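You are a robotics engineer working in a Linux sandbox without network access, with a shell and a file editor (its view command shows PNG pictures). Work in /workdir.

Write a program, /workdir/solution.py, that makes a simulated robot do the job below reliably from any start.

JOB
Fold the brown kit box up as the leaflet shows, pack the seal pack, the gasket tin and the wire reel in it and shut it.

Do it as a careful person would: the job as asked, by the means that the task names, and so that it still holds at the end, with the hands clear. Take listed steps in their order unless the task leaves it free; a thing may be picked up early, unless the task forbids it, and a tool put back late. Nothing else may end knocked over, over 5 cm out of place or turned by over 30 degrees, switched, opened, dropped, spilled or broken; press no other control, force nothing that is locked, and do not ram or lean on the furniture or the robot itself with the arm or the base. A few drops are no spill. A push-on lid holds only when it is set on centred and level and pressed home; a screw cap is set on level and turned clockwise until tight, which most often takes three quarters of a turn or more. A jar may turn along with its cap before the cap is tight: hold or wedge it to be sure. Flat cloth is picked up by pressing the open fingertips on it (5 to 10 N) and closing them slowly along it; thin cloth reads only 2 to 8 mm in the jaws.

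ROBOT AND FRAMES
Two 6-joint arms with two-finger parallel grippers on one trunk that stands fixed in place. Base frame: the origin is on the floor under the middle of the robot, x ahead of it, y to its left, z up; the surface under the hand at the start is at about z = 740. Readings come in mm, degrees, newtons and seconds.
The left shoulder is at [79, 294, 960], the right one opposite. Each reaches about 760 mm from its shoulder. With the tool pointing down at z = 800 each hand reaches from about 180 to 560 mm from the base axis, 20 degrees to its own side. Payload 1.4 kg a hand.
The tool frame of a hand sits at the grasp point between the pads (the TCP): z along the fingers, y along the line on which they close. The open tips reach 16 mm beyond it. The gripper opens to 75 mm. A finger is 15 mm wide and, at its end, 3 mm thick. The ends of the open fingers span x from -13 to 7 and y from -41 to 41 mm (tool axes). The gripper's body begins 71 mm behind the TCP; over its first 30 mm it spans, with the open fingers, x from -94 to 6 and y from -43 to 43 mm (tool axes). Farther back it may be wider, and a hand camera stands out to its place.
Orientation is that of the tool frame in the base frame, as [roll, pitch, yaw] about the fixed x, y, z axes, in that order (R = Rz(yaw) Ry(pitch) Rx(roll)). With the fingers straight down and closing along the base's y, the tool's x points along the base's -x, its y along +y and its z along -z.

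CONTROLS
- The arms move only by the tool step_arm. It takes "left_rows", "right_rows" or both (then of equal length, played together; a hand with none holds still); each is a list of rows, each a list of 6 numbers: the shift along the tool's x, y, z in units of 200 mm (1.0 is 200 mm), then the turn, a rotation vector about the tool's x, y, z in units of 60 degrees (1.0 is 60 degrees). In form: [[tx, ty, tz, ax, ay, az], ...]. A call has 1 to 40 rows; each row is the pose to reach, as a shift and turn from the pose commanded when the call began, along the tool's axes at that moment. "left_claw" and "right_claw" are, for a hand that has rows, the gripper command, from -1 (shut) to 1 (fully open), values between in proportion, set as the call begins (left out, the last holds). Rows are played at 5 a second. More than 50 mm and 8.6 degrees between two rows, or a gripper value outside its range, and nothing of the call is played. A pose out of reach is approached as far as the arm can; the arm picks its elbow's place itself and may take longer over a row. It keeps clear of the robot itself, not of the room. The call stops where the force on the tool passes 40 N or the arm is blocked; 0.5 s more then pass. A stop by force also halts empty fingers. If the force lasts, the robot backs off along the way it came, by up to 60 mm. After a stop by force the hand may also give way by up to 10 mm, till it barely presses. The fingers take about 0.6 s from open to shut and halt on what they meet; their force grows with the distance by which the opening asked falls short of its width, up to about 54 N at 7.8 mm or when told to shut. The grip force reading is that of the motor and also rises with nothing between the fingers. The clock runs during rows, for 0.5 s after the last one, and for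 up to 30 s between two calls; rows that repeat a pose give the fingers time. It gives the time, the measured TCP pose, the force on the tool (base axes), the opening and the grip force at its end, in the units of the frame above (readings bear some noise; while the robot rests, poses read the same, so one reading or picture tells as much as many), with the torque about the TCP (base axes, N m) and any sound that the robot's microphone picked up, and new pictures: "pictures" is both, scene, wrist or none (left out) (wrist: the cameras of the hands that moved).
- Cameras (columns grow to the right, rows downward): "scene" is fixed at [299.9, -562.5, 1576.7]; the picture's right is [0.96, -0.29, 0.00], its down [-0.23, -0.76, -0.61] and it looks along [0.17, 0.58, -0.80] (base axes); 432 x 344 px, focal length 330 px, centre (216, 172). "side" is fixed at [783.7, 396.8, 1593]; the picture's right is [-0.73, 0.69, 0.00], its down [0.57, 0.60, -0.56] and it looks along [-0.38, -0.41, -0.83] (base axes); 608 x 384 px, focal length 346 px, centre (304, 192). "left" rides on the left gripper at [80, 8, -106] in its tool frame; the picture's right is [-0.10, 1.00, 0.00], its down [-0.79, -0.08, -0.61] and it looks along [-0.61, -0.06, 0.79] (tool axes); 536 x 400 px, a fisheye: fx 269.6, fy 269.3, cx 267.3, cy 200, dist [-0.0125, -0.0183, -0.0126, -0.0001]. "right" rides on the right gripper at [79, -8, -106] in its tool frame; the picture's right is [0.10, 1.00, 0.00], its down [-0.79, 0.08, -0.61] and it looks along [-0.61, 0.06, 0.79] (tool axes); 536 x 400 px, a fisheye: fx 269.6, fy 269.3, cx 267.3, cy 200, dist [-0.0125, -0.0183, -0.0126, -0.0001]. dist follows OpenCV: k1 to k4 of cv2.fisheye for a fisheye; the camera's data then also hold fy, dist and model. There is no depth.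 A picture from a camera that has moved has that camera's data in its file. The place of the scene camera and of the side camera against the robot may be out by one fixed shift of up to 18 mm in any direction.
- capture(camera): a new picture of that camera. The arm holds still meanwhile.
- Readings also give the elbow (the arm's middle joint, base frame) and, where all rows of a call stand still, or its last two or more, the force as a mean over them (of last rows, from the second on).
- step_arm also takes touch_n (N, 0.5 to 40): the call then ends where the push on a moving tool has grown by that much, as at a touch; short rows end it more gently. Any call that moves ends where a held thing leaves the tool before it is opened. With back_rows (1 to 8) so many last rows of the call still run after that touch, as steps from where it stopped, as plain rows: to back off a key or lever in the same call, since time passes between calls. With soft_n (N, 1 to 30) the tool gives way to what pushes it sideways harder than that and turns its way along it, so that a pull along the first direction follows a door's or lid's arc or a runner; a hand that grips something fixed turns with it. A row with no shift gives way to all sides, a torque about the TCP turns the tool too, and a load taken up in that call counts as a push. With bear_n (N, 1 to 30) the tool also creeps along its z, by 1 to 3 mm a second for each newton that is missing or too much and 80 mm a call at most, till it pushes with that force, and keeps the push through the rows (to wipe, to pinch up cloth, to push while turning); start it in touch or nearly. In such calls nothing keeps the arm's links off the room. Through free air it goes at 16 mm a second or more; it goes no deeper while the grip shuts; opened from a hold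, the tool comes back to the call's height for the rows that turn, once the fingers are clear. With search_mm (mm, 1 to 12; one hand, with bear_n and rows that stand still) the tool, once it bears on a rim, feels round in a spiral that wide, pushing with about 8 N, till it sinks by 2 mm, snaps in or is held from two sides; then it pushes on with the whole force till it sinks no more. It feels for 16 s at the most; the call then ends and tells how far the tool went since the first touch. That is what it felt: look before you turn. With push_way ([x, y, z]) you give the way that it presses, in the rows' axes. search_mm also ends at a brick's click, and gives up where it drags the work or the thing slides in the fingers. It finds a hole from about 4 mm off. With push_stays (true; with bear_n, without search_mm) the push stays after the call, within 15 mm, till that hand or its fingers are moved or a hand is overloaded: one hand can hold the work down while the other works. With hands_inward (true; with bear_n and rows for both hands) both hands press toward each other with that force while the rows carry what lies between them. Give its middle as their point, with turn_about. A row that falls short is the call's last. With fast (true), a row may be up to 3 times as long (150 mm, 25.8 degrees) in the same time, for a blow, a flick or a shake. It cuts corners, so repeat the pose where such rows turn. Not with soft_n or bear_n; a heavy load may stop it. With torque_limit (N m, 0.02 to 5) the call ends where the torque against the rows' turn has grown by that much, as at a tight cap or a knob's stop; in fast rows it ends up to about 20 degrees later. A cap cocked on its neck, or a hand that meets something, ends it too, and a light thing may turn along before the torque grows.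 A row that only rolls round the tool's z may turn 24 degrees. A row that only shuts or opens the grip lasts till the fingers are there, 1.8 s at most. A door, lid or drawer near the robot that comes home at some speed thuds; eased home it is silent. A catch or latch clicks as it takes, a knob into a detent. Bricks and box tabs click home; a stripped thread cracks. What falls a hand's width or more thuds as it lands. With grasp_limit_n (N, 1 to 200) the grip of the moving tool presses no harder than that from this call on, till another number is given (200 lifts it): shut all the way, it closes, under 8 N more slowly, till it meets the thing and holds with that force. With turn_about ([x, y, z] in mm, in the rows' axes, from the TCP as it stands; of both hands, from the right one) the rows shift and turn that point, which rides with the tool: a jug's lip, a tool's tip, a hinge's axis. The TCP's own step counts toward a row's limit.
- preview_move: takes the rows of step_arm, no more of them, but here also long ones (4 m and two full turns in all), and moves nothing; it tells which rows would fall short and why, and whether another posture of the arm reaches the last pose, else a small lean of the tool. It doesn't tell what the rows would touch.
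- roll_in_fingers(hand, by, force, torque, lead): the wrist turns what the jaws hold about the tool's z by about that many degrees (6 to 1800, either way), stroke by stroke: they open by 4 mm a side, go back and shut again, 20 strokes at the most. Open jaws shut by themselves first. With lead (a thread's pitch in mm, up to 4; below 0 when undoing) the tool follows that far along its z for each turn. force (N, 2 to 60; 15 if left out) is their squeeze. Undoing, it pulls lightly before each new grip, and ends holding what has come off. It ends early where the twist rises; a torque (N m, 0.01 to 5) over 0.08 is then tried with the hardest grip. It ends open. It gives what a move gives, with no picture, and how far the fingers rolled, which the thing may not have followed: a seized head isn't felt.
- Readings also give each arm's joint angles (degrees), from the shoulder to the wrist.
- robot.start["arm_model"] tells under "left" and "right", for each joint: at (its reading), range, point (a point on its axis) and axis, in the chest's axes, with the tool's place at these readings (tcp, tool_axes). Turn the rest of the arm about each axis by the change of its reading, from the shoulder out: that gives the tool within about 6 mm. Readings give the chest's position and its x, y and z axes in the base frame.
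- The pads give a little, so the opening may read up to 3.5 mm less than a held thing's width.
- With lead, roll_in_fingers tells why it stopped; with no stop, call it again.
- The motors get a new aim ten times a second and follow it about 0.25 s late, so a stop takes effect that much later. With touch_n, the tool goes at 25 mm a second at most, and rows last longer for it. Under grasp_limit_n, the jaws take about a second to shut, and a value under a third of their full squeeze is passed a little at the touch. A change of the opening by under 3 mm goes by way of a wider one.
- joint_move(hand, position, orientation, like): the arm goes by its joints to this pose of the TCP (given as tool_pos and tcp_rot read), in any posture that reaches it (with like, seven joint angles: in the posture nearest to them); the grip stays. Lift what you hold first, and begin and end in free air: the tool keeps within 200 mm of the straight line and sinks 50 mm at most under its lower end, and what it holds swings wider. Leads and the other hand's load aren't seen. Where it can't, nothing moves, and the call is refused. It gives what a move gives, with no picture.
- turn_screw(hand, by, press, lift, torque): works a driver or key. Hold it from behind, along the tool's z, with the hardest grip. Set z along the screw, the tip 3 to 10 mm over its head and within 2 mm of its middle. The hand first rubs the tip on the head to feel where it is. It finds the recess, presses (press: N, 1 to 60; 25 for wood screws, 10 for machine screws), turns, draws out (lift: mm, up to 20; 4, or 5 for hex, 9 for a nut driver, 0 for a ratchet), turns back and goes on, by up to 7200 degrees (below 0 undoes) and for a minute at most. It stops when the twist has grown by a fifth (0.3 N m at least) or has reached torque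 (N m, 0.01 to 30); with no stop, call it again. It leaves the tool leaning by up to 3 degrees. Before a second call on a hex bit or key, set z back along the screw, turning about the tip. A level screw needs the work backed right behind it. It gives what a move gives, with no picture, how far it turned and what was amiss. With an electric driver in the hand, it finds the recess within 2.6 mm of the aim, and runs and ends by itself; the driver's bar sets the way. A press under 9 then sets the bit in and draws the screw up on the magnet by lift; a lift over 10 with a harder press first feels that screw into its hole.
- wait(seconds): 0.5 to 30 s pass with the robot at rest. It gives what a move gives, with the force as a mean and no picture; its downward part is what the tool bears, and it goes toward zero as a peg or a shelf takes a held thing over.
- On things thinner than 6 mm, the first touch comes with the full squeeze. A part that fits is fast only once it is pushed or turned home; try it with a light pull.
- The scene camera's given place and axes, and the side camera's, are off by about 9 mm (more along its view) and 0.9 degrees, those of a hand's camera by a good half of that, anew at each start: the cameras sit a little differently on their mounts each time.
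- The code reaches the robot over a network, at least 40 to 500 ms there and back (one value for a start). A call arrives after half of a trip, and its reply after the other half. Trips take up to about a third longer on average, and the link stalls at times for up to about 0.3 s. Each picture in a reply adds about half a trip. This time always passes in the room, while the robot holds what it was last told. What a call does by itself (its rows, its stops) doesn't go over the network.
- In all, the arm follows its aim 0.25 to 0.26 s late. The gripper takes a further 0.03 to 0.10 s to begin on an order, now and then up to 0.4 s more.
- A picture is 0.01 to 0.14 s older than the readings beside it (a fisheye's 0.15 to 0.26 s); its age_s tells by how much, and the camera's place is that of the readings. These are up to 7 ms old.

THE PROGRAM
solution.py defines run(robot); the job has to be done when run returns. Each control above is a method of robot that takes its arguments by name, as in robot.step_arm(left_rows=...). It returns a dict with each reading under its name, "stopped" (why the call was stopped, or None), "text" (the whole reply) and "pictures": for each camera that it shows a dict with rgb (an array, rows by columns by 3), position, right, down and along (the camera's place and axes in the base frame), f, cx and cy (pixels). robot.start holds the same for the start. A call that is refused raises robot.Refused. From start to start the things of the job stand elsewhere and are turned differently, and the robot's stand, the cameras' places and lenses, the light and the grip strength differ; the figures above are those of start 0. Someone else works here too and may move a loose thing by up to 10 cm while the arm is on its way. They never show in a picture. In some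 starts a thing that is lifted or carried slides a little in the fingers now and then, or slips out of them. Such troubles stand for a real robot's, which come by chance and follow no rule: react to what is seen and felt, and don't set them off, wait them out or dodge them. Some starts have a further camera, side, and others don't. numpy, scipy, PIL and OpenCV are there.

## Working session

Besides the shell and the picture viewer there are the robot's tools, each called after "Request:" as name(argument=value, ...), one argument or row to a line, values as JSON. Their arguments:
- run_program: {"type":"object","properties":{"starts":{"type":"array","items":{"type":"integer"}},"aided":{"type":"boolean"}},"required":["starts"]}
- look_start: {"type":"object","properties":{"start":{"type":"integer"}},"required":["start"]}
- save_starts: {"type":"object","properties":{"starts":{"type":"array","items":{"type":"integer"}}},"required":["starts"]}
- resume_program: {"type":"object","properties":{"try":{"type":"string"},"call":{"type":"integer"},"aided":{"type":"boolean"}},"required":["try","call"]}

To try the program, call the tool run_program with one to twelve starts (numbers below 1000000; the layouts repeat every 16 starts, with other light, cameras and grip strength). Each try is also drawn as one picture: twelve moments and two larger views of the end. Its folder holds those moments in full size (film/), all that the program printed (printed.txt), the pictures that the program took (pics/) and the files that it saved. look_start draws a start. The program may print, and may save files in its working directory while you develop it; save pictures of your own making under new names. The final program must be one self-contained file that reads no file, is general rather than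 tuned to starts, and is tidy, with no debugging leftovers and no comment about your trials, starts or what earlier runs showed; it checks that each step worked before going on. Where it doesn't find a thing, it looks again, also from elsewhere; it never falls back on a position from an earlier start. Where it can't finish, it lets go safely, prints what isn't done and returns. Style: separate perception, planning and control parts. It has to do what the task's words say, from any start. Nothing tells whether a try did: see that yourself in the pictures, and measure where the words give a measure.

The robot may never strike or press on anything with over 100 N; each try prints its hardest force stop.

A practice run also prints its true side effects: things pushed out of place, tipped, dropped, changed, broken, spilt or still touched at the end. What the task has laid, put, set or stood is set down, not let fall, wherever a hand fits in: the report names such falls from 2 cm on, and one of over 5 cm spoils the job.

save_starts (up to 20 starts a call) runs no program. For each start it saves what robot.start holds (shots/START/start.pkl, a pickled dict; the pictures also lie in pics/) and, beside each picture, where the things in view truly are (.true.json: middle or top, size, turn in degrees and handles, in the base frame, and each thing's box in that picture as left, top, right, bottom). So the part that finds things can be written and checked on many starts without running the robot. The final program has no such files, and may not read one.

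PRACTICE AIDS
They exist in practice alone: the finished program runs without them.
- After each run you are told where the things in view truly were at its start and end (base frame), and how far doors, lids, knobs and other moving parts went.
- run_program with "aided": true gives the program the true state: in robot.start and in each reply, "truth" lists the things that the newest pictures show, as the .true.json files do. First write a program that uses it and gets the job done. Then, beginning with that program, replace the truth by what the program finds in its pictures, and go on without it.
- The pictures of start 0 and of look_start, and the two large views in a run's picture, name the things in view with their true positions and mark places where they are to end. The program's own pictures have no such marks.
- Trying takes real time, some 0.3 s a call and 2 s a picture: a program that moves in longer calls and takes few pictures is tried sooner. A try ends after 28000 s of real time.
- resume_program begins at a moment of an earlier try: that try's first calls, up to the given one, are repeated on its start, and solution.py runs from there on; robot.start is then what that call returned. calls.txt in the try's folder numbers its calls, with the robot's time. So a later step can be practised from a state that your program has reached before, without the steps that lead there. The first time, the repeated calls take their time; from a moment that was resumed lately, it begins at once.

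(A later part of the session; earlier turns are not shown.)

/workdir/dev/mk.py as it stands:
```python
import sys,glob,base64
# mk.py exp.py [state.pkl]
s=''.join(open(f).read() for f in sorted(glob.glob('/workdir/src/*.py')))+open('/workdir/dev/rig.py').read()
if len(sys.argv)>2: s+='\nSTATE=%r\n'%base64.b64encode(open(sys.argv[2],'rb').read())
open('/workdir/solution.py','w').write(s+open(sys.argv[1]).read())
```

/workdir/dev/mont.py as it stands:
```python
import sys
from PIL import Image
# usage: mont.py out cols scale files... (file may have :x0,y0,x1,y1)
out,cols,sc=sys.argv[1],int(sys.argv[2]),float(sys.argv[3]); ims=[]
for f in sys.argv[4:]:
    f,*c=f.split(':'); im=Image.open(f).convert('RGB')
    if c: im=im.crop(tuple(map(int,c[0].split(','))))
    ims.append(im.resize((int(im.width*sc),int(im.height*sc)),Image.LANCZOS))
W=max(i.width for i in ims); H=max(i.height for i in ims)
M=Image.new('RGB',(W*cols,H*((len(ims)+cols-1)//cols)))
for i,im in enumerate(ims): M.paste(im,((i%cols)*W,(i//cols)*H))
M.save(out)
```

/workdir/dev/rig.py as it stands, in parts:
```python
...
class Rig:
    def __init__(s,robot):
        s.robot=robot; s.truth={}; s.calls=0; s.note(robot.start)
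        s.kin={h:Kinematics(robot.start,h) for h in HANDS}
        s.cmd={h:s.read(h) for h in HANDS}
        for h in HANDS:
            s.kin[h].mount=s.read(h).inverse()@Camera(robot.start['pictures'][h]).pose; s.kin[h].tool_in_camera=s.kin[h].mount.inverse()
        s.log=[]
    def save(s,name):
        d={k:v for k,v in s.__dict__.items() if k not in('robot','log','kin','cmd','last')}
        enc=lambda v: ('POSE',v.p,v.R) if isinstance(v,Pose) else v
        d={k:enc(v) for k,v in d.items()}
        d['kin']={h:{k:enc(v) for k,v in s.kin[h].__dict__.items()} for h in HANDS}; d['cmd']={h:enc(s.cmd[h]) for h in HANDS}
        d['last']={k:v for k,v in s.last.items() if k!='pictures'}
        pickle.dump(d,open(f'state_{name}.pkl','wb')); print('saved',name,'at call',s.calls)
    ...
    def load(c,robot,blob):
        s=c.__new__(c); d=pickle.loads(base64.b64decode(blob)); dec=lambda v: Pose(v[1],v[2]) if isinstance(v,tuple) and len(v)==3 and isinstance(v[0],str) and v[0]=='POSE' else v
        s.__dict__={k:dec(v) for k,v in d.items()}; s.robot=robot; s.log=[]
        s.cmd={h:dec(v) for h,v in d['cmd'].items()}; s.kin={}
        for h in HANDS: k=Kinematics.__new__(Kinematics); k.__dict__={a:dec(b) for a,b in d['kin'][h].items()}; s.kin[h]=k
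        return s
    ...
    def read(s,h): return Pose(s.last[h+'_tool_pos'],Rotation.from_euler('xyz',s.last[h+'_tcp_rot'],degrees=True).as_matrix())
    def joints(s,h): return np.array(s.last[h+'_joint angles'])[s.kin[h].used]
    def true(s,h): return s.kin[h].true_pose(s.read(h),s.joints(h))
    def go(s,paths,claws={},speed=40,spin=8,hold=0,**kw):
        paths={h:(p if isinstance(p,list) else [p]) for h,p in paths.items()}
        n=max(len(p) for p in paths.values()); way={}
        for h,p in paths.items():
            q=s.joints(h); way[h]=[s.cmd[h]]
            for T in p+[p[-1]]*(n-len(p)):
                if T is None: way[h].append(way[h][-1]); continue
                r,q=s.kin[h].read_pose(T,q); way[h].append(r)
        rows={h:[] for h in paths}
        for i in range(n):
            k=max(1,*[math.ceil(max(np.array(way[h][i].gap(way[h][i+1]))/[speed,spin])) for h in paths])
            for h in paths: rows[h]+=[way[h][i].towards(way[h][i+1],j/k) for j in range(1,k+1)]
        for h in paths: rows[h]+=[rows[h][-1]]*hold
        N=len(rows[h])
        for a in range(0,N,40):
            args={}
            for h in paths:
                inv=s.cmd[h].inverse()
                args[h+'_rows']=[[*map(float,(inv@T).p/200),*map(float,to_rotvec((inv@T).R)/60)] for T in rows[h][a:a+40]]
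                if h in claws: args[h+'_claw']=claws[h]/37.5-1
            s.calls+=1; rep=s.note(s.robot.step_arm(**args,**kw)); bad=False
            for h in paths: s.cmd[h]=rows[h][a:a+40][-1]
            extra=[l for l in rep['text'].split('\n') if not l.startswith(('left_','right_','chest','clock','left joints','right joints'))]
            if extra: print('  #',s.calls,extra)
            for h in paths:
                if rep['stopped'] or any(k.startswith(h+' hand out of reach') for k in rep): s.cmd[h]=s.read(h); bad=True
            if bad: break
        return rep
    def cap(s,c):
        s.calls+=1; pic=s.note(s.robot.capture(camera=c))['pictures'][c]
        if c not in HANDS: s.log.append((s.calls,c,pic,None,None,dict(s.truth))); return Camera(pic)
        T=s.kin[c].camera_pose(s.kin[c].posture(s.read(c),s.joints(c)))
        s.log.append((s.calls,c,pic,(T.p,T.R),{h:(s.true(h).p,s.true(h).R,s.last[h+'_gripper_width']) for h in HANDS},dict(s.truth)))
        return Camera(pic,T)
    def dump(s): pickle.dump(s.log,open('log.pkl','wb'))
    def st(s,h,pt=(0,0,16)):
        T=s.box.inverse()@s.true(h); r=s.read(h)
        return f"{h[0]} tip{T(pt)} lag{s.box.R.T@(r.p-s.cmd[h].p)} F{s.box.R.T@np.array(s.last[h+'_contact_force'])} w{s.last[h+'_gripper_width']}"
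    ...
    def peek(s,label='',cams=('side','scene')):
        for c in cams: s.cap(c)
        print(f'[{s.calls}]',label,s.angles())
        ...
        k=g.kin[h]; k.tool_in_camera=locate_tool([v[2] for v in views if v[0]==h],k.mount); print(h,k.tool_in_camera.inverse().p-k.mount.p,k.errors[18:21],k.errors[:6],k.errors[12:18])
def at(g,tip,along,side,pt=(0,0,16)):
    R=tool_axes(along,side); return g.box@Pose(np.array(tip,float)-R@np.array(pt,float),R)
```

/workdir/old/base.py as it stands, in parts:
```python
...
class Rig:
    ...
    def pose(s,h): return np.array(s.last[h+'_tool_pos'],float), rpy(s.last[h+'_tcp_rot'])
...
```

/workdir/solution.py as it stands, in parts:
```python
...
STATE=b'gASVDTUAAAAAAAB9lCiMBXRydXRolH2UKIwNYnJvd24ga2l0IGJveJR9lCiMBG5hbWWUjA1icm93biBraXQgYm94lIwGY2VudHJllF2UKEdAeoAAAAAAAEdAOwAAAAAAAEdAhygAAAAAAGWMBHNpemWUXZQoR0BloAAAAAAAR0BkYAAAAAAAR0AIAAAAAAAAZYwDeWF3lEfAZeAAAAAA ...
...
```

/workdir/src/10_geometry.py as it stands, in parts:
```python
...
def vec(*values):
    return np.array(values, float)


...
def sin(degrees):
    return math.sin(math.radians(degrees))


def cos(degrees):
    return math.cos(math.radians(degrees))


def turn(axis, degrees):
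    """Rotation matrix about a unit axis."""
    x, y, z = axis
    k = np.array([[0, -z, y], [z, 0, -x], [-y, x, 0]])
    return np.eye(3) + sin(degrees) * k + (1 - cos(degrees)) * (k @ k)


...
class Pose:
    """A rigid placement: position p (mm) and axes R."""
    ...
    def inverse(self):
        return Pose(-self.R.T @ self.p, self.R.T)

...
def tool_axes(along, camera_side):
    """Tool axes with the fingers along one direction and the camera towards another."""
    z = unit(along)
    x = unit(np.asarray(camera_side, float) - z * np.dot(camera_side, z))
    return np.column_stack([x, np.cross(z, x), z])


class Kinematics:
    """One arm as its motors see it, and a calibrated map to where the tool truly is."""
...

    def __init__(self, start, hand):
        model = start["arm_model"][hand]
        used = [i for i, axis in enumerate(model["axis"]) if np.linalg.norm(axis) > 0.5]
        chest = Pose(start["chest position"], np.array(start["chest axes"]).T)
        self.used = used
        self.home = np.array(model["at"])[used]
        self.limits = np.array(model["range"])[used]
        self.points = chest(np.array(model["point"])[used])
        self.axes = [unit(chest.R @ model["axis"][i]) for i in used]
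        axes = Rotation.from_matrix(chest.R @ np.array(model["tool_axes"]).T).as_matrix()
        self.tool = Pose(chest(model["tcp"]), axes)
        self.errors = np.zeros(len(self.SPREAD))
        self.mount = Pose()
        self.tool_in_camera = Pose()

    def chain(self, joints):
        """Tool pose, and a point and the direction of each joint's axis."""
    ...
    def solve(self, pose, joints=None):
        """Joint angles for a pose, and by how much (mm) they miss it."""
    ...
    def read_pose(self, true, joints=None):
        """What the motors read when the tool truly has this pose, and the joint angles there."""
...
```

View /workdir/v/a.png

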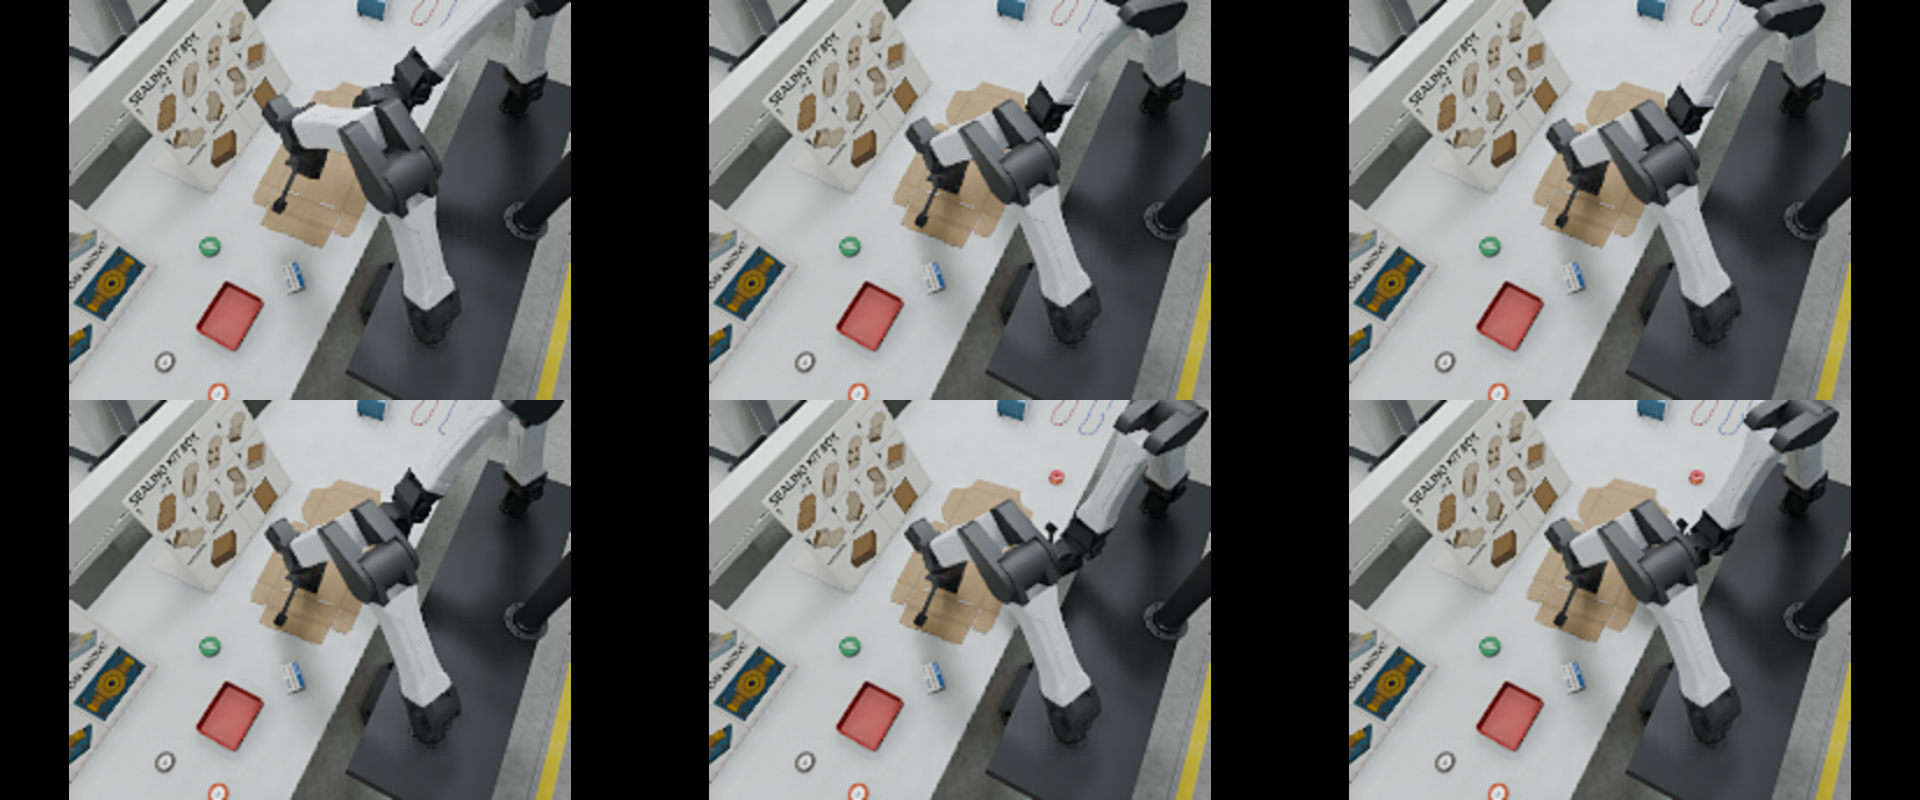

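```bash
cd /workdir && python3 - <<'EOF'
s=open('dev/rig.py').read()
s=s.replace("""            extra=[l for l in rep['text'].split('\\n') if not l.startswith(('left_','right_','chest','clock','left joints','right joints'))]
            if extra: print('  #',s.calls,extra)""","""            extra=[l[:170] for l in rep['text'].split('\\n') if not l.startswith(('left_','right_','chest','clock','left joints','right joints','stops so far'))]
            if extra: print('  #',s.calls,extra)
            for h in paths: s.flog.append((h,s.kin[h].solve(s.cmd[h],s.joints(h))[0],s.joints(h),s.last[h+'_contact_force'],s.last[h+'_wrist_torque'],bool(extra)))""")
s=s.replace("s.log=[]","s.log=[]; s.flog=[]").replace("pickle.dump(s.log,open('log.pkl','wb'))","pickle.dump(s.log,open('log.pkl','wb')); pickle.dump(s.flog,open('flog.pkl','wb'))").replace("not in('robot','log',","not in('robot','log','flog',")
open('dev/rig.py','w').write(s)
EOF
cat > dev/e.py <<'EOF'
def run(robot):
    g=Rig.load(robot,STATE)
    g.go({'left':at(g,(-20,200,150),(0,-.5,-1),(0,1,0))})
    # tool x=-v, z=-z -> y = z cross x = -u ; inner finger is y<0
    def P(tip,tilt,w): return at(g,tip,turn(Y,tilt)@vec(0,0,-1),(0,-1,0),(-2,-w/2-1.5,16))
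    def show(l,w=None):
        w=g.last['right_gripper_width']; print(l,g.st('right',(-2,-w/2-1.5,16)),'outer',(g.box.inverse()@g.true('right'))((-2,w/2,16)),g.last['right_gripper_force'])
    g.go({'right':P((-76,0,25),-3,68)},claws={'right':68},hold=2); show('above')
    g.go({'right':P((-76,0,-17),-3,68)},speed=8,hold=2); show('pressed'); g.cap('right')
    g.go({'right':P((-76,0,-17),-3,62)},claws={'right':0},hold=6,grasp_limit_n=8); show('shut'); g.cap('right'); g.peek('',['side'])
    for t in (0,3,6,10,15,22):
        g.go({'right':P((-76,0,-17),t,60)},spin=1.5,hold=1); show(t); g.cap('right'); g.peek('',['side'])
    g.go({'right':P((-76,0,10),22,60)},claws={'right':75},hold=1,grasp_limit_n=200)
    g.go({'right':P((-76,0,80),22,60)}); g.cap('right'); g.peek('end')
    g.dump()
EOF
python3 dev/mk.py dev/e.py runs/004_start12/state_cal.pkl
```

```text
(no output)
```

Request:
resume_program(
  try="004_start12",
  call=19,
  aided=true,
)

```text
start 12: the program ran to its end; ended at 56 s after 30 calls; force stops 0; side effects: none; picture: runs/006_start12/film.png
truly, at the start (base frame, mm): brown kit box middle [424.0, 27.0, 741.0], turned -175.0 degrees; seal pack middle [353.0, 302.0, 750.0], turned 137.0 degrees; brown kit box inside top [425.0, 25.0, 743.0], turned -175.0 degrees; gasket tin middle [560.0, 323.0, 749.0], turned 17.0 degrees; wire reel middle [328.0, -395.0, 749.0], turned -145.0 degrees; brown kit box right back ear middle [322.0, -88.0, 741.0], turned to 0.0 degrees (shut 90.0, open 0.0); brown kit box right side middle [314.0, 18.0, 741.0], turned to 0.0 degrees (shut 90.0, open 0.0); diaphragm middle [370.0, 575.0, 751.0], turned -90.0 degrees; brown kit box right lid wing middle [341.0, -191.0, 741.0], turned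 to 0.0 degrees (shut 90.0, open 0.0); scrap tray middle [430.0, 435.0, 752.0], turned -90.0 degrees; brown kit box back wall middle [433.0, -79.0, 741.0], turned to -0.0 degrees (shut 90.0, open 0.0); ring nut middle [325.0, 670.0, 748.0], turned -90.0 degrees; brown kit box right front ear middle [305.0, 125.0, 741.0], turned to -0.0 degrees (shut 90.0, open 0.0); brown kit box lid middle [441.0, -180.0, 741.0], turned to 0.0 degrees (shut 90.0, open 0.0); brown kit box front wall middle [416.0, 133.0, 741.0], turned to -0.0 degrees (shut 90.0, open 0.0); torn diaphragm middle [500.0, 575.0, 751.0], turned -90.0 degrees
truly, at the end (base frame, mm): brown kit box middle [448.0, 25.0, 741.0], turned -177.0 degrees; seal pack middle [353.0, 302.0, 750.0], turned 137.0 degrees; brown kit box inside top [448.0, 24.0, 743.0], turned -177.0 degrees; gasket tin middle [560.0, 323.0, 749.0], turned 17.0 degrees; wire reel middle [328.0, -395.0, 749.0], turned -145.0 degrees; brown kit box right side middle [337.0, 20.0, 742.0], turned to 0.0 degrees (shut 90.0, open 0.0); brown kit box right back ear middle [342.0, -86.0, 742.0], turned to 0.3 degrees (shut 90.0, open 0.0); brown kit box right front ear middle [331.0, 127.0, 742.0], turned to 0.2 degrees (shut 90.0, open 0.0); brown kit box inner wall middle [440.0, 187.0, 742.0], turned to -0.0 degrees (shut 90.0, open 0.0); brown kit box back wall middle [453.0, -81.0, 741.0], turned to 0.0 degrees (shut 90.0, open 0.0); brown kit box wall top middle [441.0, 159.0, 742.0], turned to -0.0 degrees (shut 90.0, open 0.0); brown kit box front wall middle [442.0, 131.0, 742.0], turned to 0.0 degrees (shut 90.0, open 0.0); brown kit box right lid wing middle [357.0, -190.0, 742.0], turned to 0.0 degrees (shut 90.0, open 0.0);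 brown kit box lid middle [458.0, -182.0, 741.0], turned to -0.0 degrees (shut 90.0, open 0.0); brown kit box left front ear middle [553.0, 138.0, 742.0], turned to 0.0 degrees (shut 90.0, open 0.0); brown kit box left side middle [559.0, 31.0, 742.0], turned to 0.0 degrees (shut 90.0, open 0.0)
truly, parts that move: brown kit box right back ear turns from 90 (shut) to 0 (open) degrees: 0 at the start, 0 to 0.3 on the way, 0.3 at the end; brown kit box right side turns from 90 (shut) to 0 (open) degrees: 0 at the start, -0.1 to 0.7 on the way, 0 at the end; brown kit box right lid wing turns from 90 (shut) to 0 (open) degrees: 0 at the start, 0 to 0 on the way, 0 at the end; brown kit box back wall turns from 90 (shut) to 0 (open) degrees: -0 at the start, -0 to -0 on the way, 0 at the end; brown kit box right front ear turns from 90 (shut) to 0 (open) degrees: -0 at the start, -0 to 0.2 on the way, 0.2 at the end; brown kit box lid turns from 90 (shut) to 0 (open) degrees: 0 at the start, 0 to 0 on the way, -0 at the end; brown kit box front wall turns from 90 (shut) to 0 (open) degrees: -0 at the start, -0 to 0.1 on the way, 0 at the end; brown kit box wall top turns from 90 (shut) to 0 (open) degrees: -0 at the start, -0 to -0 on the way, -0 at the end
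above r tip[-76.9  -1.2  26.9] lag[-0.9 -1.4  2. ] F[-0.2 -1.   0.1] w68.2 outer [-146.6   -1.4   23.6] 0.0
pressed r tip[-75.2   1.4   3.1] lag[ 0.9  1.2 20.2] F[-0.6 -0.8  8.6] w68.2 outer [-144.8    1.2   -0.6] 0.0
shut r tip[-89.1   0.4   1.6] lag[-3.9  0.6 19.4] F[-3.9 -1.5  8. ] w44.2 outer [-134.8    0.5   -0.4] 5.0
[26]   box[429.0, 28.0, 741.0] -175.0 t0
0 r tip[-98.5   2.1   1.9] lag[-4.   2.2 19.1] F[-1.1  0.7  7.4] w23.4 outer [-123.4    2.1    2. ] 0.7
[29]   box[436.0, 28.0, 741.0] -176.0 t0
3 r tip[-109.3    3.2    2.1] lag[-3.2  3.2 17.6] F[-2.4 -0.4  7.3] w0.0 outer [-110.8    3.2    2.2] 0.2
[32]   box[437.0, 28.0, 741.0] -176.0 t0
6 r tip[-109.4    3.1    2.3] lag[-3.4  3.1 16.3] F[-1.8 -0.1  5.3] w0.0 outer [-110.9    3.1    2.5] 0.1
[35]   box[437.0, 28.0, 741.0] -176.0 t0
10 r tip[-109.6    3.3    2.4] lag[-3.8  3.3 14.2] F[-1.9  0.2  4.4] w0.0 outer [-111.     3.3    2.7] 0.0
[38]   box[437.0, 28.0, 741.0] -176.0 t0
15 r tip[-109.7    2.8    3.2] lag[-4.6  2.8 12.4] F[-1.7 -0.1  3.3] w0.0 outer [-111.2    2.8    3.5] 0.1
[41]   box[437.0, 28.0, 741.0] -176.0 t0
22 r tip[-109.8    2.4    3.9] lag[-5.8  2.4  9.7] F[-2.2 -1.1  2.1] w0.0 outer [-111.2    2.4    4.5] 0.1
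[44]   box[437.0, 28.0, 741.0] -176.0 t0
  # 46 ['right hand out of reach, approached as far as the arm can: row 2 (row 2: joint 4 at its end (1 is at the shoulder); short by 16.0 mm and 2.0 degrees)']
[49] end  box[448.0, 25.0, 741.0] -177.0 t0
```

```bash
cd /workdir && cat > dev/lib.py <<'EOF'
import glob
for f in sorted(glob.glob('/workdir/src/*.py'))+['/workdir/dev/rig.py']: exec(compile(open(f).read(),f,'exec'))
def start(i): return pickle.load(open(f'/workdir/shots/{i}/start.pkl','rb'))
EOF
python3 - <<'EOF'
exec(open('/workdir/dev/lib.py').read())
np.set_printoptions(precision=2)
s=start(12)
for h,qc,q,F,M,ex in pickle.load(open('/workdir/runs/006_start12/flog.pkl','rb'))[:8]:
    k=Kinematics(s,h); T,P,A=k.chain(q); tau=np.cross(A,(T.p-P)/1000)@F+A@M
    print(h,q-qc,tau)
EOF
cat > dev/e.py <<'EOF'
def run(robot):
    g=Rig.load(robot,STATE); C=(5.5,0,16)
    L=lambda p: at(g,p,(.35,-.5,-1),(0,1,0),C)
    pt=(0,39,16)
    R=lambda p: at(g,p,(.27,0,-1),(0,-1,0),pt)
    g.go({'left':L((105,20,30)),'right':R((-143,0,25))},claws={'right':75})
    g.go({'left':L((105,20,-18)),'right':R((-143,0,-3))},speed=8,hold=2); print(g.st('left',C),g.st('right',pt))
    g.go({'right':R((-120,0,-2))},speed=4,hold=2); print(g.st('right',pt))
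    for u,z in ((-120,3),(-120,8),(-120,14),(-119,25),(-117,40),(-110,70)):
        g.go({'right':R((u,0,z))},speed=2.5,hold=1); print(g.st('right',pt)); g.cap('right'); g.peek('A',['side'])
    g.go({'right':[R((-160,0,70))]},speed=10); g.peek('A off')
    g.dump()
EOF
python3 dev/mk.py dev/e.py runs/004_start12/state_cal.pkl
```

```text
left [ 0.41  0.47 -0.73  0.34  0.47  0.28] [-0.07 -0.29 -0.25 -0.03 -0.   -0.  ]
right [-0.28 -0.77  0.9  -0.22 -0.51 -0.42] [-0.19  0.11  0.29  0.21  0.08 -0.02]
right [-0.12 -2.73 -0.36  2.69 -0.31 -0.25] [-0.06 -2.96 -1.1   0.61  0.04  0.03]
right [ 0.3  -2.24 -0.8   3.75 -0.2   0.46] [ 0.8  -2.45 -0.23  1.   -0.    0.13]
right [ 0.59 -2.35 -0.62  3.23  0.1   0.5 ] [ 0.57 -2.83 -1.29  0.3  -0.11  0.02]
right [ 0.55 -2.35 -0.04  2.02 -0.18  0.5 ] [ 0.66 -2.48 -0.65  0.73 -0.11  0.09]
right [ 0.5  -2.06 -0.2   2.07 -0.22  0.56] [ 0.5  -1.82 -0.49  0.55 -0.16  0.11]
right [ 0.42 -1.7  -0.39  1.98 -0.62  0.26] [ 0.63 -1.49 -0.34  0.54 -0.21  0.11]
```

Request:
resume_program(
  try="004_start12",
  call=19,
  aided=true,
)

```text
start 12: the program ran to its end; ended at 52 s after 24 calls; force stops 0; side effects: kit box left side is still touched; picture: runs/007_start12/film.png
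truly, at the start (base frame, mm): brown kit box middle [424.0, 27.0, 741.0], turned -175.0 degrees; seal pack middle [353.0, 302.0, 750.0], turned 137.0 degrees; brown kit box inside top [425.0, 25.0, 743.0], turned -175.0 degrees; gasket tin middle [560.0, 323.0, 749.0], turned 17.0 degrees; wire reel middle [328.0, -395.0, 749.0], turned -145.0 degrees; brown kit box right back ear middle [322.0, -88.0, 741.0], turned to 0.0 degrees (shut 90.0, open 0.0); brown kit box right side middle [314.0, 18.0, 741.0], turned to 0.0 degrees (shut 90.0, open 0.0); diaphragm middle [370.0, 575.0, 751.0], turned -90.0 degrees; brown kit box right lid wing middle [341.0, -191.0, 741.0], turned to 0.0 degrees (shut 90.0, open 0.0); scrap tray middle [430.0, 435.0, 752.0], turned -90.0 degrees; brown kit box back wall middle [433.0, -79.0, 741.0], turned to -0.0 degrees (shut 90.0, open 0.0); ring nut middle [325.0, 670.0, 748.0], turned -90.0 degrees; brown kit box right front ear middle [305.0, 125.0, 741.0], turned to -0.0 degrees (shut 90.0, open 0.0); brown kit box lid middle [441.0, -180.0, 741.0], turned to 0.0 degrees (shut 90.0, open 0.0); brown kit box front wall middle [416.0, 133.0, 741.0], turned to -0.0 degrees (shut 90.0, open 0.0); torn diaphragm middle [500.0, 575.0, 751.0], turned -90.0 degrees
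truly, at the end (base frame, mm): brown kit box middle [433.0, 25.0, 741.0], turned -177.0 degrees; seal pack middle [353.0, 302.0, 750.0], turned 137.0 degrees; brown kit box inside top [434.0, 23.0, 743.0], turned -177.0 degrees; gasket tin middle [560.0, 323.0, 749.0], turned 17.0 degrees; wire reel middle [328.0, -395.0, 749.0], turned -145.0 degrees; brown kit box left side middle [544.0, 31.0, 741.0], turned to -0.0 degrees (shut 90.0, open 0.0); brown kit box left front ear middle [538.0, 139.0, 742.0], turned to 0.0 degrees (shut 90.0, open 0.0); brown kit box right side middle [323.0, 18.0, 742.0], turned to -0.0 degrees (shut 90.0, open 0.0); brown kit box left back ear middle [550.0, -74.0, 742.0], turned to 0.0 degrees (shut 90.0, open 0.0); brown kit box front wall middle [427.0, 131.0, 742.0], turned to 0.0 degrees (shut 90.0, open 0.0); brown kit box right front ear middle [316.0, 126.0, 742.0], turned to 0.0 degrees (shut 90.0, open 0.0); brown kit box right back ear middle [329.0, -87.0, 742.0], turned to 0.0 degrees (shut 90.0, open 0.0); brown kit box wall top middle [426.0, 159.0, 742.0], turned to -0.0 degrees (shut 90.0, open 0.0); brown kit box back wall middle [440.0, -81.0, 742.0], turned to 0.0 degrees (shut 90.0, open 0.0); brown kit box inner wall middle [424.0, 186.0, 742.0], turned to -0.0 degrees (shut 90.0, open 0.0); box leaflet middle [737.0, -6.0, 873.0], turned -89.0 degrees
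truly, parts that move: brown kit box right back ear turns from 90 (shut) to 0 (open) degrees: 0 at the start, 0 to 0 on the way, 0 at the end; brown kit box right side turns from 90 (shut) to 0 (open) degrees: 0 at the start, 0 to 0 on the way, -0 at the end; brown kit box right lid wing turns from 90 (shut) to 0 (open) degrees: 0 at the start, 0 to 0 on the way, 0 at the end; brown kit box back wall turns from 90 (shut) to 0 (open) degrees: -0 at the start, -0 to -0 on the way, 0 at the end; brown kit box right front ear turns from 90 (shut) to 0 (open) degrees: -0 at the start, -0 to -0 on the way, 0 at the end; brown kit box lid turns from 90 (shut) to 0 (open) degrees: 0 at the start, 0 to 0 on the way, 0 at the end; brown kit box front wall turns from 90 (shut) to 0 (open) degrees: -0 at the start, -0 to -0 on the way, 0 at the end; brown kit box wall top turns from 90 (shut) to 0 (open) degrees: -0 at the start, -0 to -0 on the way, -0 at the end
l tip[115.   12.6   4. ] lag[ 9.7 -6.7 22.1] F[-1.5  0.8  4.3] w0.0 r tip[-142.     2.     0.7] lag[1.1 1.9 3.7] F[-0.3  0.2  0.9] w74.9
r tip[-130.2    0.2    0.6] lag[-9.5  0.4  1.6] F[-1.6 -0.8 -0.9] w74.9
r tip[-129.1    0.3    1.8] lag[-8.5  0.4 -2.2] F[-1.4 -0.6  0. ] w74.9
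[25] A  box[433.0, 25.0, 741.0] -177.0 t0
r tip[-127.3   -0.2    4. ] lag[-6.8  0.1 -4.8] F[ 0.1  1.5 -0.5] w74.9
[28] A  box[433.0, 25.0, 742.0] -177.0 t0
r tip[-124.7    0.8    9.5] lag[-4.3  0.9 -5.2] F[-0.4  0.8 -0.5] w74.9
[31] A  box[433.0, 25.0, 742.0] -177.0 t0
r tip[-123.7    0.4   20.8] lag[-4.3  0.5 -4.8] F[-0.2 -0.1 -0.7] w74.9
[34] A  box[433.0, 25.0, 742.0] -177.0 t0
  # 35 ['right hand out of reach, approached as far as the arm can: row 7 (row 7: the arm would meet the other arm; short by 4.0 mm and 0.0 degrees)']
r tip[-121.2    0.1   31.1] lag[0. 0. 0.] F[-0.5  0.7  0.6] w74.9
[37] A  box[433.0, 25.0, 742.0] -177.0 t0
  # 38 ['right hand out of reach, approached as far as the arm can: row 2 (row 2: the arm would meet the other arm; short by 5.0 mm and 0.0 degrees)']
r tip[-121.1    0.1   31.2] lag[0. 0. 0.] F[-0.1  0.3 -0.6] w74.9
[40] A  box[433.0, 25.0, 741.0] -177.0 t0
[43] A off  box[433.0, 25.0, 741.0] -177.0 t0
```

```bash
cd /workdir && python3 - <<'EOF'
s=open('src/10_geometry.py').read()
s=s.replace('''    def __init__(self, start, hand):
        model''','''    STIFFNESS = vec(80, 80, 80, 10, 10, 10)  # N m per radian

    def __init__(self, start, hand):
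        model''')
s=s.rstrip()+'''

    def pushing(self, joints, force):
        """The command under which the tool stays at these joints while its tips exert a force."""
        tool, points, axes = self.chain(joints)
        torques = np.cross(axes, (tool((0, 0, 16)) - points) / 1000) @ force
        return self.chain(joints + np.degrees(torques / self.STIFFNESS))[0]

'''
open('src/10_geometry.py','w').write(s)
s=open('dev/rig.py').read()
s=s.replace("r,q=s.kin[h].read_pose(T,q); way[h].append(r)","""r,q=s.kin[h].read_pose(T,q)
                if getattr(T,'force',None) is not None: r=s.kin[h].pushing(q,T.force)
                way[h].append(r)""")
s=s.replace("""def at(g,tip,along,side,pt=(0,0,16)):
    R=tool_axes(along,side); return g.box@Pose(np.array(tip,float)-R@np.array(pt,float),R)""","""def at(g,tip,along,side,pt=(0,0,16),F=None):
    R=tool_axes(along,side); T=g.box@Pose(np.array(tip,float)-R@np.array(pt,float),R)
    if F is not None: T.force=g.box.R@np.array(F,float)
    return T""")
open('dev/rig.py','w').write(s)
EOF
cat > dev/e.py <<'EOF'
def run(robot):
    g=Rig.load(robot,STATE); C=(5.5,0,16)
    L=lambda p,F=None: at(g,p,(.1,-.6,-1),(0,1,0),C,F)
    pt=(5.5,39,16)
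    R=lambda p,F=None: at(g,p,(.27,0.2,-1),(0,-1,0),pt,F)
    g.go({'left':L((105,50,30)),'right':R((-143,-30,25))},claws={'right':75})
    g.go({'left':[L((105,50,3)),L((105,50,3),(0,0,-14))],'right':R((-143,-30,-2))},speed=8,hold=2); print(g.st('left',C),g.st('right',pt))
    g.go({'right':[R((-137,-30,-1)),R((-137,-30,-1),(3,0,0))]},speed=4,hold=2); print(g.st('left',C),g.st('right',pt))
    for u,z in ((-137,3),(-137,8),(-137,14),(-136,25),(-133,40)):
        g.go({'right':R((u,-30,z),(3,0,.5))},speed=2.5,hold=1); print(g.st('right',pt)); g.cap('right'); g.peek('A',['side'])
    g.go({'right':[R((-160,-30,40))]},speed=10); g.peek('A off')
    g.dump()
EOF
python3 dev/mk.py dev/e.py runs/004_start12/state_cal.pkl
```

```text
(no output)
```

Request:
resume_program(
  try="004_start12",
  call=19,
  aided=true,
)

```text
start 12: the program ran to its end; ended at 52 s after 21 calls; force stops 0; side effects: kit box left side is still touched; picture: runs/008_start12/film.png
truly, at the start (base frame, mm): brown kit box middle [424.0, 27.0, 741.0], turned -175.0 degrees; seal pack middle [353.0, 302.0, 750.0], turned 137.0 degrees; brown kit box inside top [425.0, 25.0, 743.0], turned -175.0 degrees; gasket tin middle [560.0, 323.0, 749.0], turned 17.0 degrees; wire reel middle [328.0, -395.0, 749.0], turned -145.0 degrees; brown kit box right back ear middle [322.0, -88.0, 741.0], turned to 0.0 degrees (shut 90.0, open 0.0); brown kit box right side middle [314.0, 18.0, 741.0], turned to 0.0 degrees (shut 90.0, open 0.0); diaphragm middle [370.0, 575.0, 751.0], turned -90.0 degrees; brown kit box right lid wing middle [341.0, -191.0, 741.0], turned to 0.0 degrees (shut 90.0, open 0.0); scrap tray middle [430.0, 435.0, 752.0], turned -90.0 degrees;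 brown kit box back wall middle [433.0, -79.0, 741.0], turned to -0.0 degrees (shut 90.0, open 0.0); ring nut middle [325.0, 670.0, 748.0], turned -90.0 degrees; brown kit box right front ear middle [305.0, 125.0, 741.0], turned to -0.0 degrees (shut 90.0, open 0.0); brown kit box lid middle [441.0, -180.0, 741.0], turned to 0.0 degrees (shut 90.0, open 0.0); brown kit box front wall middle [416.0, 133.0, 741.0], turned to -0.0 degrees (shut 90.0, open 0.0); torn diaphragm middle [500.0, 575.0, 751.0], turned -90.0 degrees
truly, at the end (base frame, mm): brown kit box middle [425.0, 27.0, 742.0], turned -175.0 degrees; seal pack middle [353.0, 302.0, 750.0], turned 137.0 degrees; brown kit box inside top [425.0, 25.0, 743.0], turned -175.0 degrees; gasket tin middle [560.0, 323.0, 749.0], turned 17.0 degrees; wire reel middle [328.0, -395.0, 749.0], turned -145.0 degrees; brown kit box left side middle [535.0, 36.0, 741.0], turned to -0.0 degrees (shut 90.0, open 0.0); brown kit box left front ear middle [526.0, 143.0, 742.0], turned to 0.1 degrees (shut 90.0, open 0.0); brown kit box right side middle [314.0, 17.0, 742.0], turned to 0.7 degrees (shut 90.0, open 0.0); brown kit box right back ear middle [323.0, -88.0, 742.0], turned to -0.0 degrees (shut 90.0, open 0.0); brown kit box front wall middle [416.0, 133.0, 742.0], turned to 0.1 degrees (shut 90.0, open 0.0); brown kit box wall top middle [413.0, 160.0, 742.0], turned to -0.0 degrees (shut 90.0, open 0.0); brown kit box right front ear middle [305.0, 124.0, 742.0], turned to -0.0 degrees (shut 90.0, open 0.0); brown kit box inner wall middle [411.0, 188.0, 742.0], turned to -0.0 degrees (shut 90.0, open 0.0); brown kit box left back ear middle [544.0, -69.0, 742.0], turned to 0.0 degrees (shut 90.0, open 0.0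); brown kit box back wall middle [434.0, -79.0, 742.0], turned to -0.0 degrees (shut 90.0, open 0.0); brown kit box right lid wing middle [342.0, -191.0, 742.0], turned to -0.0 degrees (shut 90.0, open 0.0)
truly, parts that move: brown kit box right back ear turns from 90 (shut) to 0 (open) degrees: 0 at the start, 0 to 0 on the way, -0 at the end; brown kit box right side turns from 90 (shut) to 0 (open) degrees: 0 at the start, 0 to 0.7 on the way, 0.7 at the end; brown kit box right lid wing turns from 90 (shut) to 0 (open) degrees: 0 at the start, 0 to 0 on the way, -0 at the end; brown kit box back wall turns from 90 (shut) to 0 (open) degrees: -0 at the start, -0 to 0.8 on the way, -0 at the end; brown kit box right front ear turns from 90 (shut) to 0 (open) degrees: -0 at the start, -0 to -0 on the way, -0 at the end; brown kit box lid turns from 90 (shut) to 0 (open) degrees: 0 at the start, 0 to 0 on the way, 0 at the end; brown kit box front wall turns from 90 (shut) to 0 (open) degrees: -0 at the start, -0 to 0.1 on the way, 0.1 at the end; brown kit box wall top turns from 90 (shut) to 0 (open) degrees: -0 at the start, -0 to -0 on the way, -0 at the end
l tip[102.8  52.5   0.8] lag[ 48.  -33.3  55.1] F[-0.5 -0.5 13.1] w0.0 r tip[-142.1  -28.5    0.7] lag[1.  1.4 2.7] F[-0.2  0.   0.6] w74.9
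l tip[102.8  52.5   0.8] lag[ 48.  -33.3  55.1] F[ 0.5 -0.5 14.2] w0.0 r tip[-136.5  -29.6    0.9] lag[-18.1  -4.5  -6.8] F[-3.4 -1.6  0.9] w74.9
r tip[-136.3  -29.8    1.3] lag[-19.2  -5.6 -11.9] F[-2.2 -0.8 -1.3] w74.9
[25] A  box[424.0, 27.0, 742.0] -175.0 t0
r tip[-136.3  -29.7    5. ] lag[-19.1  -5.4 -13.1] F[-2.3  0.1 -0.7] w74.9
[28] A fS=1 box[425.0, 27.0, 743.0] -175.0 t1
r tip[-136.   -29.9   11.1] lag[-18.8  -5.5 -12.9] F[-3.2  0.2 -1.2] w74.9
[31] A fS=2 box[425.0, 27.0, 745.0] -175.0 t2
r tip[-122.2  -24.9   28.7] lag[-6.9 -1.1 -4.7] F[-0.5  0.9  0.2] w74.9
[34] A  box[425.0, 27.0, 742.0] -175.0 t0
r tip[-115.5  -23.3   43.3] lag[-3.4  0.5 -4.6] F[0.4 0.7 0.3] w74.9
[37] A  box[425.0, 27.0, 742.0] -175.0 t0
[40] A off  box[425.0, 27.0, 742.0] -175.0 t0
```

```bash
cd /workdir && cat > dev/e.py <<'EOF'
def run(robot):
    g=Rig.load(robot,STATE); C=(5.5,0,16)
    L=lambda p,F=None: at(g,p,(.1,-.6,-1),(0,1,0),C,F)
    pt=(5.5,38,16)
    g.go({'left':L((108,50,30))})
    g.go({'left':[L((108,50,3)),L((108,50,3),(0,0,-14))]},speed=8,hold=2)
    for tilt,F in ((5,3),(5,5),(15,4),(-5,4)):
        R=lambda p,F=None,th=0: at(g,p,(sin(tilt),0.1,-1),(0,-1,0),pt,F)
        g.go({'right':[R((-145,-30,60)),R((-143,-30,20))]},claws={'right':75})
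        g.go({'right':[R((-141,-30,-3)),R((-136,-30,-3)),R((-136,-30,-1),(F,0,0))]},speed=6,hold=1); print(tilt,F,g.st('right',pt))
        g.go({'right':[R((86.5-222*cos(t),-30,222*sin(t)),(F*cos(t)+.7*sin(t),0,.7*cos(t)-F*sin(t))) for t in (2,5,9,13)]},speed=30); print(g.st('right',pt)); g.peek('up',['side']); g.cap('right')
        g.go({'right':[R((-160,-30,60))]},speed=10); g.peek('off',['side'])
        if abs(g.truth['brown kit box left side']['now'])>4: break
    g.dump()
EOF
python3 dev/mk.py dev/e.py runs/004_start12/state_cal.pkl
```

```text
(no output)
```

Request:
resume_program(
  try="004_start12",
  call=19,
  aided=true,
)

```text
start 12: the program ran to its end; ended at 72 s after 30 calls; force stops 0; side effects: kit box left side is still touched; picture: runs/009_start12/film.png
truly, at the start (base frame, mm): brown kit box middle [424.0, 27.0, 741.0], turned -175.0 degrees; seal pack middle [353.0, 302.0, 750.0], turned 137.0 degrees; brown kit box inside top [425.0, 25.0, 743.0], turned -175.0 degrees; gasket tin middle [560.0, 323.0, 749.0], turned 17.0 degrees; wire reel middle [328.0, -395.0, 749.0], turned -145.0 degrees; brown kit box right back ear middle [322.0, -88.0, 741.0], turned to 0.0 degrees (shut 90.0, open 0.0); brown kit box right side middle [314.0, 18.0, 741.0], turned to 0.0 degrees (shut 90.0, open 0.0); diaphragm middle [370.0, 575.0, 751.0], turned -90.0 degrees; brown kit box right lid wing middle [341.0, -191.0, 741.0], turned to 0.0 degrees (shut 90.0, open 0.0); scrap tray middle [430.0, 435.0, 752.0], turned -90.0 degrees; brown kit box back wall middle [433.0, -79.0, 741.0], turned to -0.0 degrees (shut 90.0, open 0.0); ring nut middle [325.0, 670.0, 748.0], turned -90.0 degrees; brown kit box right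 front ear middle [305.0, 125.0, 741.0], turned to -0.0 degrees (shut 90.0, open 0.0); brown kit box lid middle [441.0, -180.0, 741.0], turned to 0.0 degrees (shut 90.0, open 0.0); brown kit box front wall middle [416.0, 133.0, 741.0], turned to -0.0 degrees (shut 90.0, open 0.0); torn diaphragm middle [500.0, 575.0, 751.0], turned -90.0 degrees
truly, at the end (base frame, mm): brown kit box middle [429.0, 23.0, 742.0], turned -173.0 degrees; seal pack middle [353.0, 302.0, 750.0], turned 137.0 degrees; brown kit box inside top [429.0, 22.0, 743.0], turned -173.0 degrees; gasket tin middle [560.0, 323.0, 749.0], turned 17.0 degrees; wire reel middle [328.0, -395.0, 749.0], turned -145.0 degrees; brown kit box left side middle [539.0, 37.0, 741.0], turned to -0.0 degrees (shut 90.0, open 0.0); brown kit box left front ear middle [525.0, 144.0, 742.0], turned to 0.1 degrees (shut 90.0, open 0.0); brown kit box right side middle [318.0, 9.0, 742.0], turned to -0.0 degrees (shut 90.0, open 0.0); brown kit box right back ear middle [332.0, -96.0, 742.0], turned to 0.0 degrees (shut 90.0, open 0.0); brown kit box front wall middle [415.0, 129.0, 742.0], turned to 0.1 degrees (shut 90.0, open 0.0); brown kit box wall top middle [412.0, 156.0, 742.0], turned to -0.0 degrees (shut 90.0, open 0.0); brown kit box right front ear middle [305.0, 116.0, 742.0], turned to 0.0 degrees (shut 90.0, open 0.0); brown kit box inner wall middle [408.0, 184.0, 742.0], turned to -0.0 degrees (shut 90.0, open 0.0); brown kit box left back ear middle [552.0, -68.0, 742.0], turned to 0.1 degrees (shut 90.0, open 0.0); brown kit box back wall middle [442.0, -82.0, 742.0], turned to -0.0 degrees (shut 90.0, open 0.0); brown kit box right lid wing middle [355.0, -198.0, 742.0], turned to -0.0 degrees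 (shut 90.0, open 0.0)
truly, parts that move: brown kit box right back ear turns from 90 (shut) to 0 (open) degrees: 0 at the start, 0 to 0 on the way, 0 at the end; brown kit box right side turns from 90 (shut) to 0 (open) degrees: 0 at the start, 0 to 0.1 on the way, -0 at the end; brown kit box right lid wing turns from 90 (shut) to 0 (open) degrees: 0 at the start, 0 to 0 on the way, -0 at the end; brown kit box back wall turns from 90 (shut) to 0 (open) degrees: -0 at the start, -0 to -0 on the way, -0 at the end; brown kit box right front ear turns from 90 (shut) to 0 (open) degrees: -0 at the start, -0 to -0 on the way, 0 at the end; brown kit box lid turns from 90 (shut) to 0 (open) degrees: 0 at the start, 0 to 0 on the way, 0 at the end; brown kit box front wall turns from 90 (shut) to 0 (open) degrees: -0 at the start, -0 to 0.1 on the way, 0.1 at the end; brown kit box wall top turns from 90 (shut) to 0 (open) degrees: -0 at the start, -0 to -0 on the way, -0 at the end
5 3 r tip[-135.5  -29.4    0.7] lag[-19.8  -4.8  -4.3] F[-3.2 -1.1  0. ] w74.9
r tip[-113.9  -23.9   49.1] lag[-5.3  1.  -4.6] F[-0.3 -0.8 -0.5] w74.9
[25] up  box[425.0, 26.0, 742.0] -175.0 t0
[28] off  box[425.0, 26.0, 742.0] -175.0 t0
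5 5 r tip[-131.8  -28.4    1.3] lag[-29.9  -6.9  -8.1] F[-3.2 -0.9  0.4] w74.9
r tip[-101.6  -21.    50.4] lag[-5.8  1.3 -4.9] F[-1.1 -1.   0. ] w74.9
[32] up  box[429.0, 23.0, 742.0] -173.0 t0
[35] off  box[429.0, 23.0, 742.0] -173.0 t0
15 4 r tip[-130.6  -28.     1.5] lag[-19.   -4.5  -7.4] F[-2.   1.1 -1.2] w74.9
r tip[-108.5  -24.3   51.4] lag[-3.8 -0.5 -5.5] F[ 0.3 -1.5 -1.4] w74.9
[39] up  box[429.0, 23.0, 742.0] -173.0 t0
[42] off  box[429.0, 23.0, 742.0] -173.0 t0
-5 4 r tip[-113.2  -23.2    3.3] lag[-6.9 -0.5  2.3] F[-1.7 -0.1  0.3] w74.9
r tip[-104.2  -23.3   45.9] lag[-3.5  0.5 -4.8] F[-1.2 -1.6 -0.8] w74.9
[46] up  box[429.0, 23.0, 742.0] -173.0 t0
[49] off  box[429.0, 23.0, 742.0] -173.0 t0
```

```bash
cd /workdir; ls . src dev runs
```

```text
.:
dev
old
pics
runs
shots
solution.py
src
start0
v

dev:
e.py
lib.py
mk.py
mont.py
rig.py

runs:
002_start12
003_start12
003_start4
004_start12
005_start12
006_start12
007_start12
008_start12
009_start12

src:
10_geometry.py
30_camera.py
35_flat.py
```

```bash
cd /workdir; ls runs/008_start12/pics | grep png | tr '\n' ' '; python3 dev/mont.py v/a.png 4 4 $(for f in $(ls runs/008_start12/pics/*right.png | tail -5 | head -4); do echo $f:290,110,390,230; done)
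```

```text
031_right.png 032_side.png 035_right.png 036_side.png 038_right.png 039_side.png 041_right.png 043_side.png 045_right.png 046_side.png 049_side.png 050_scene.png 
```

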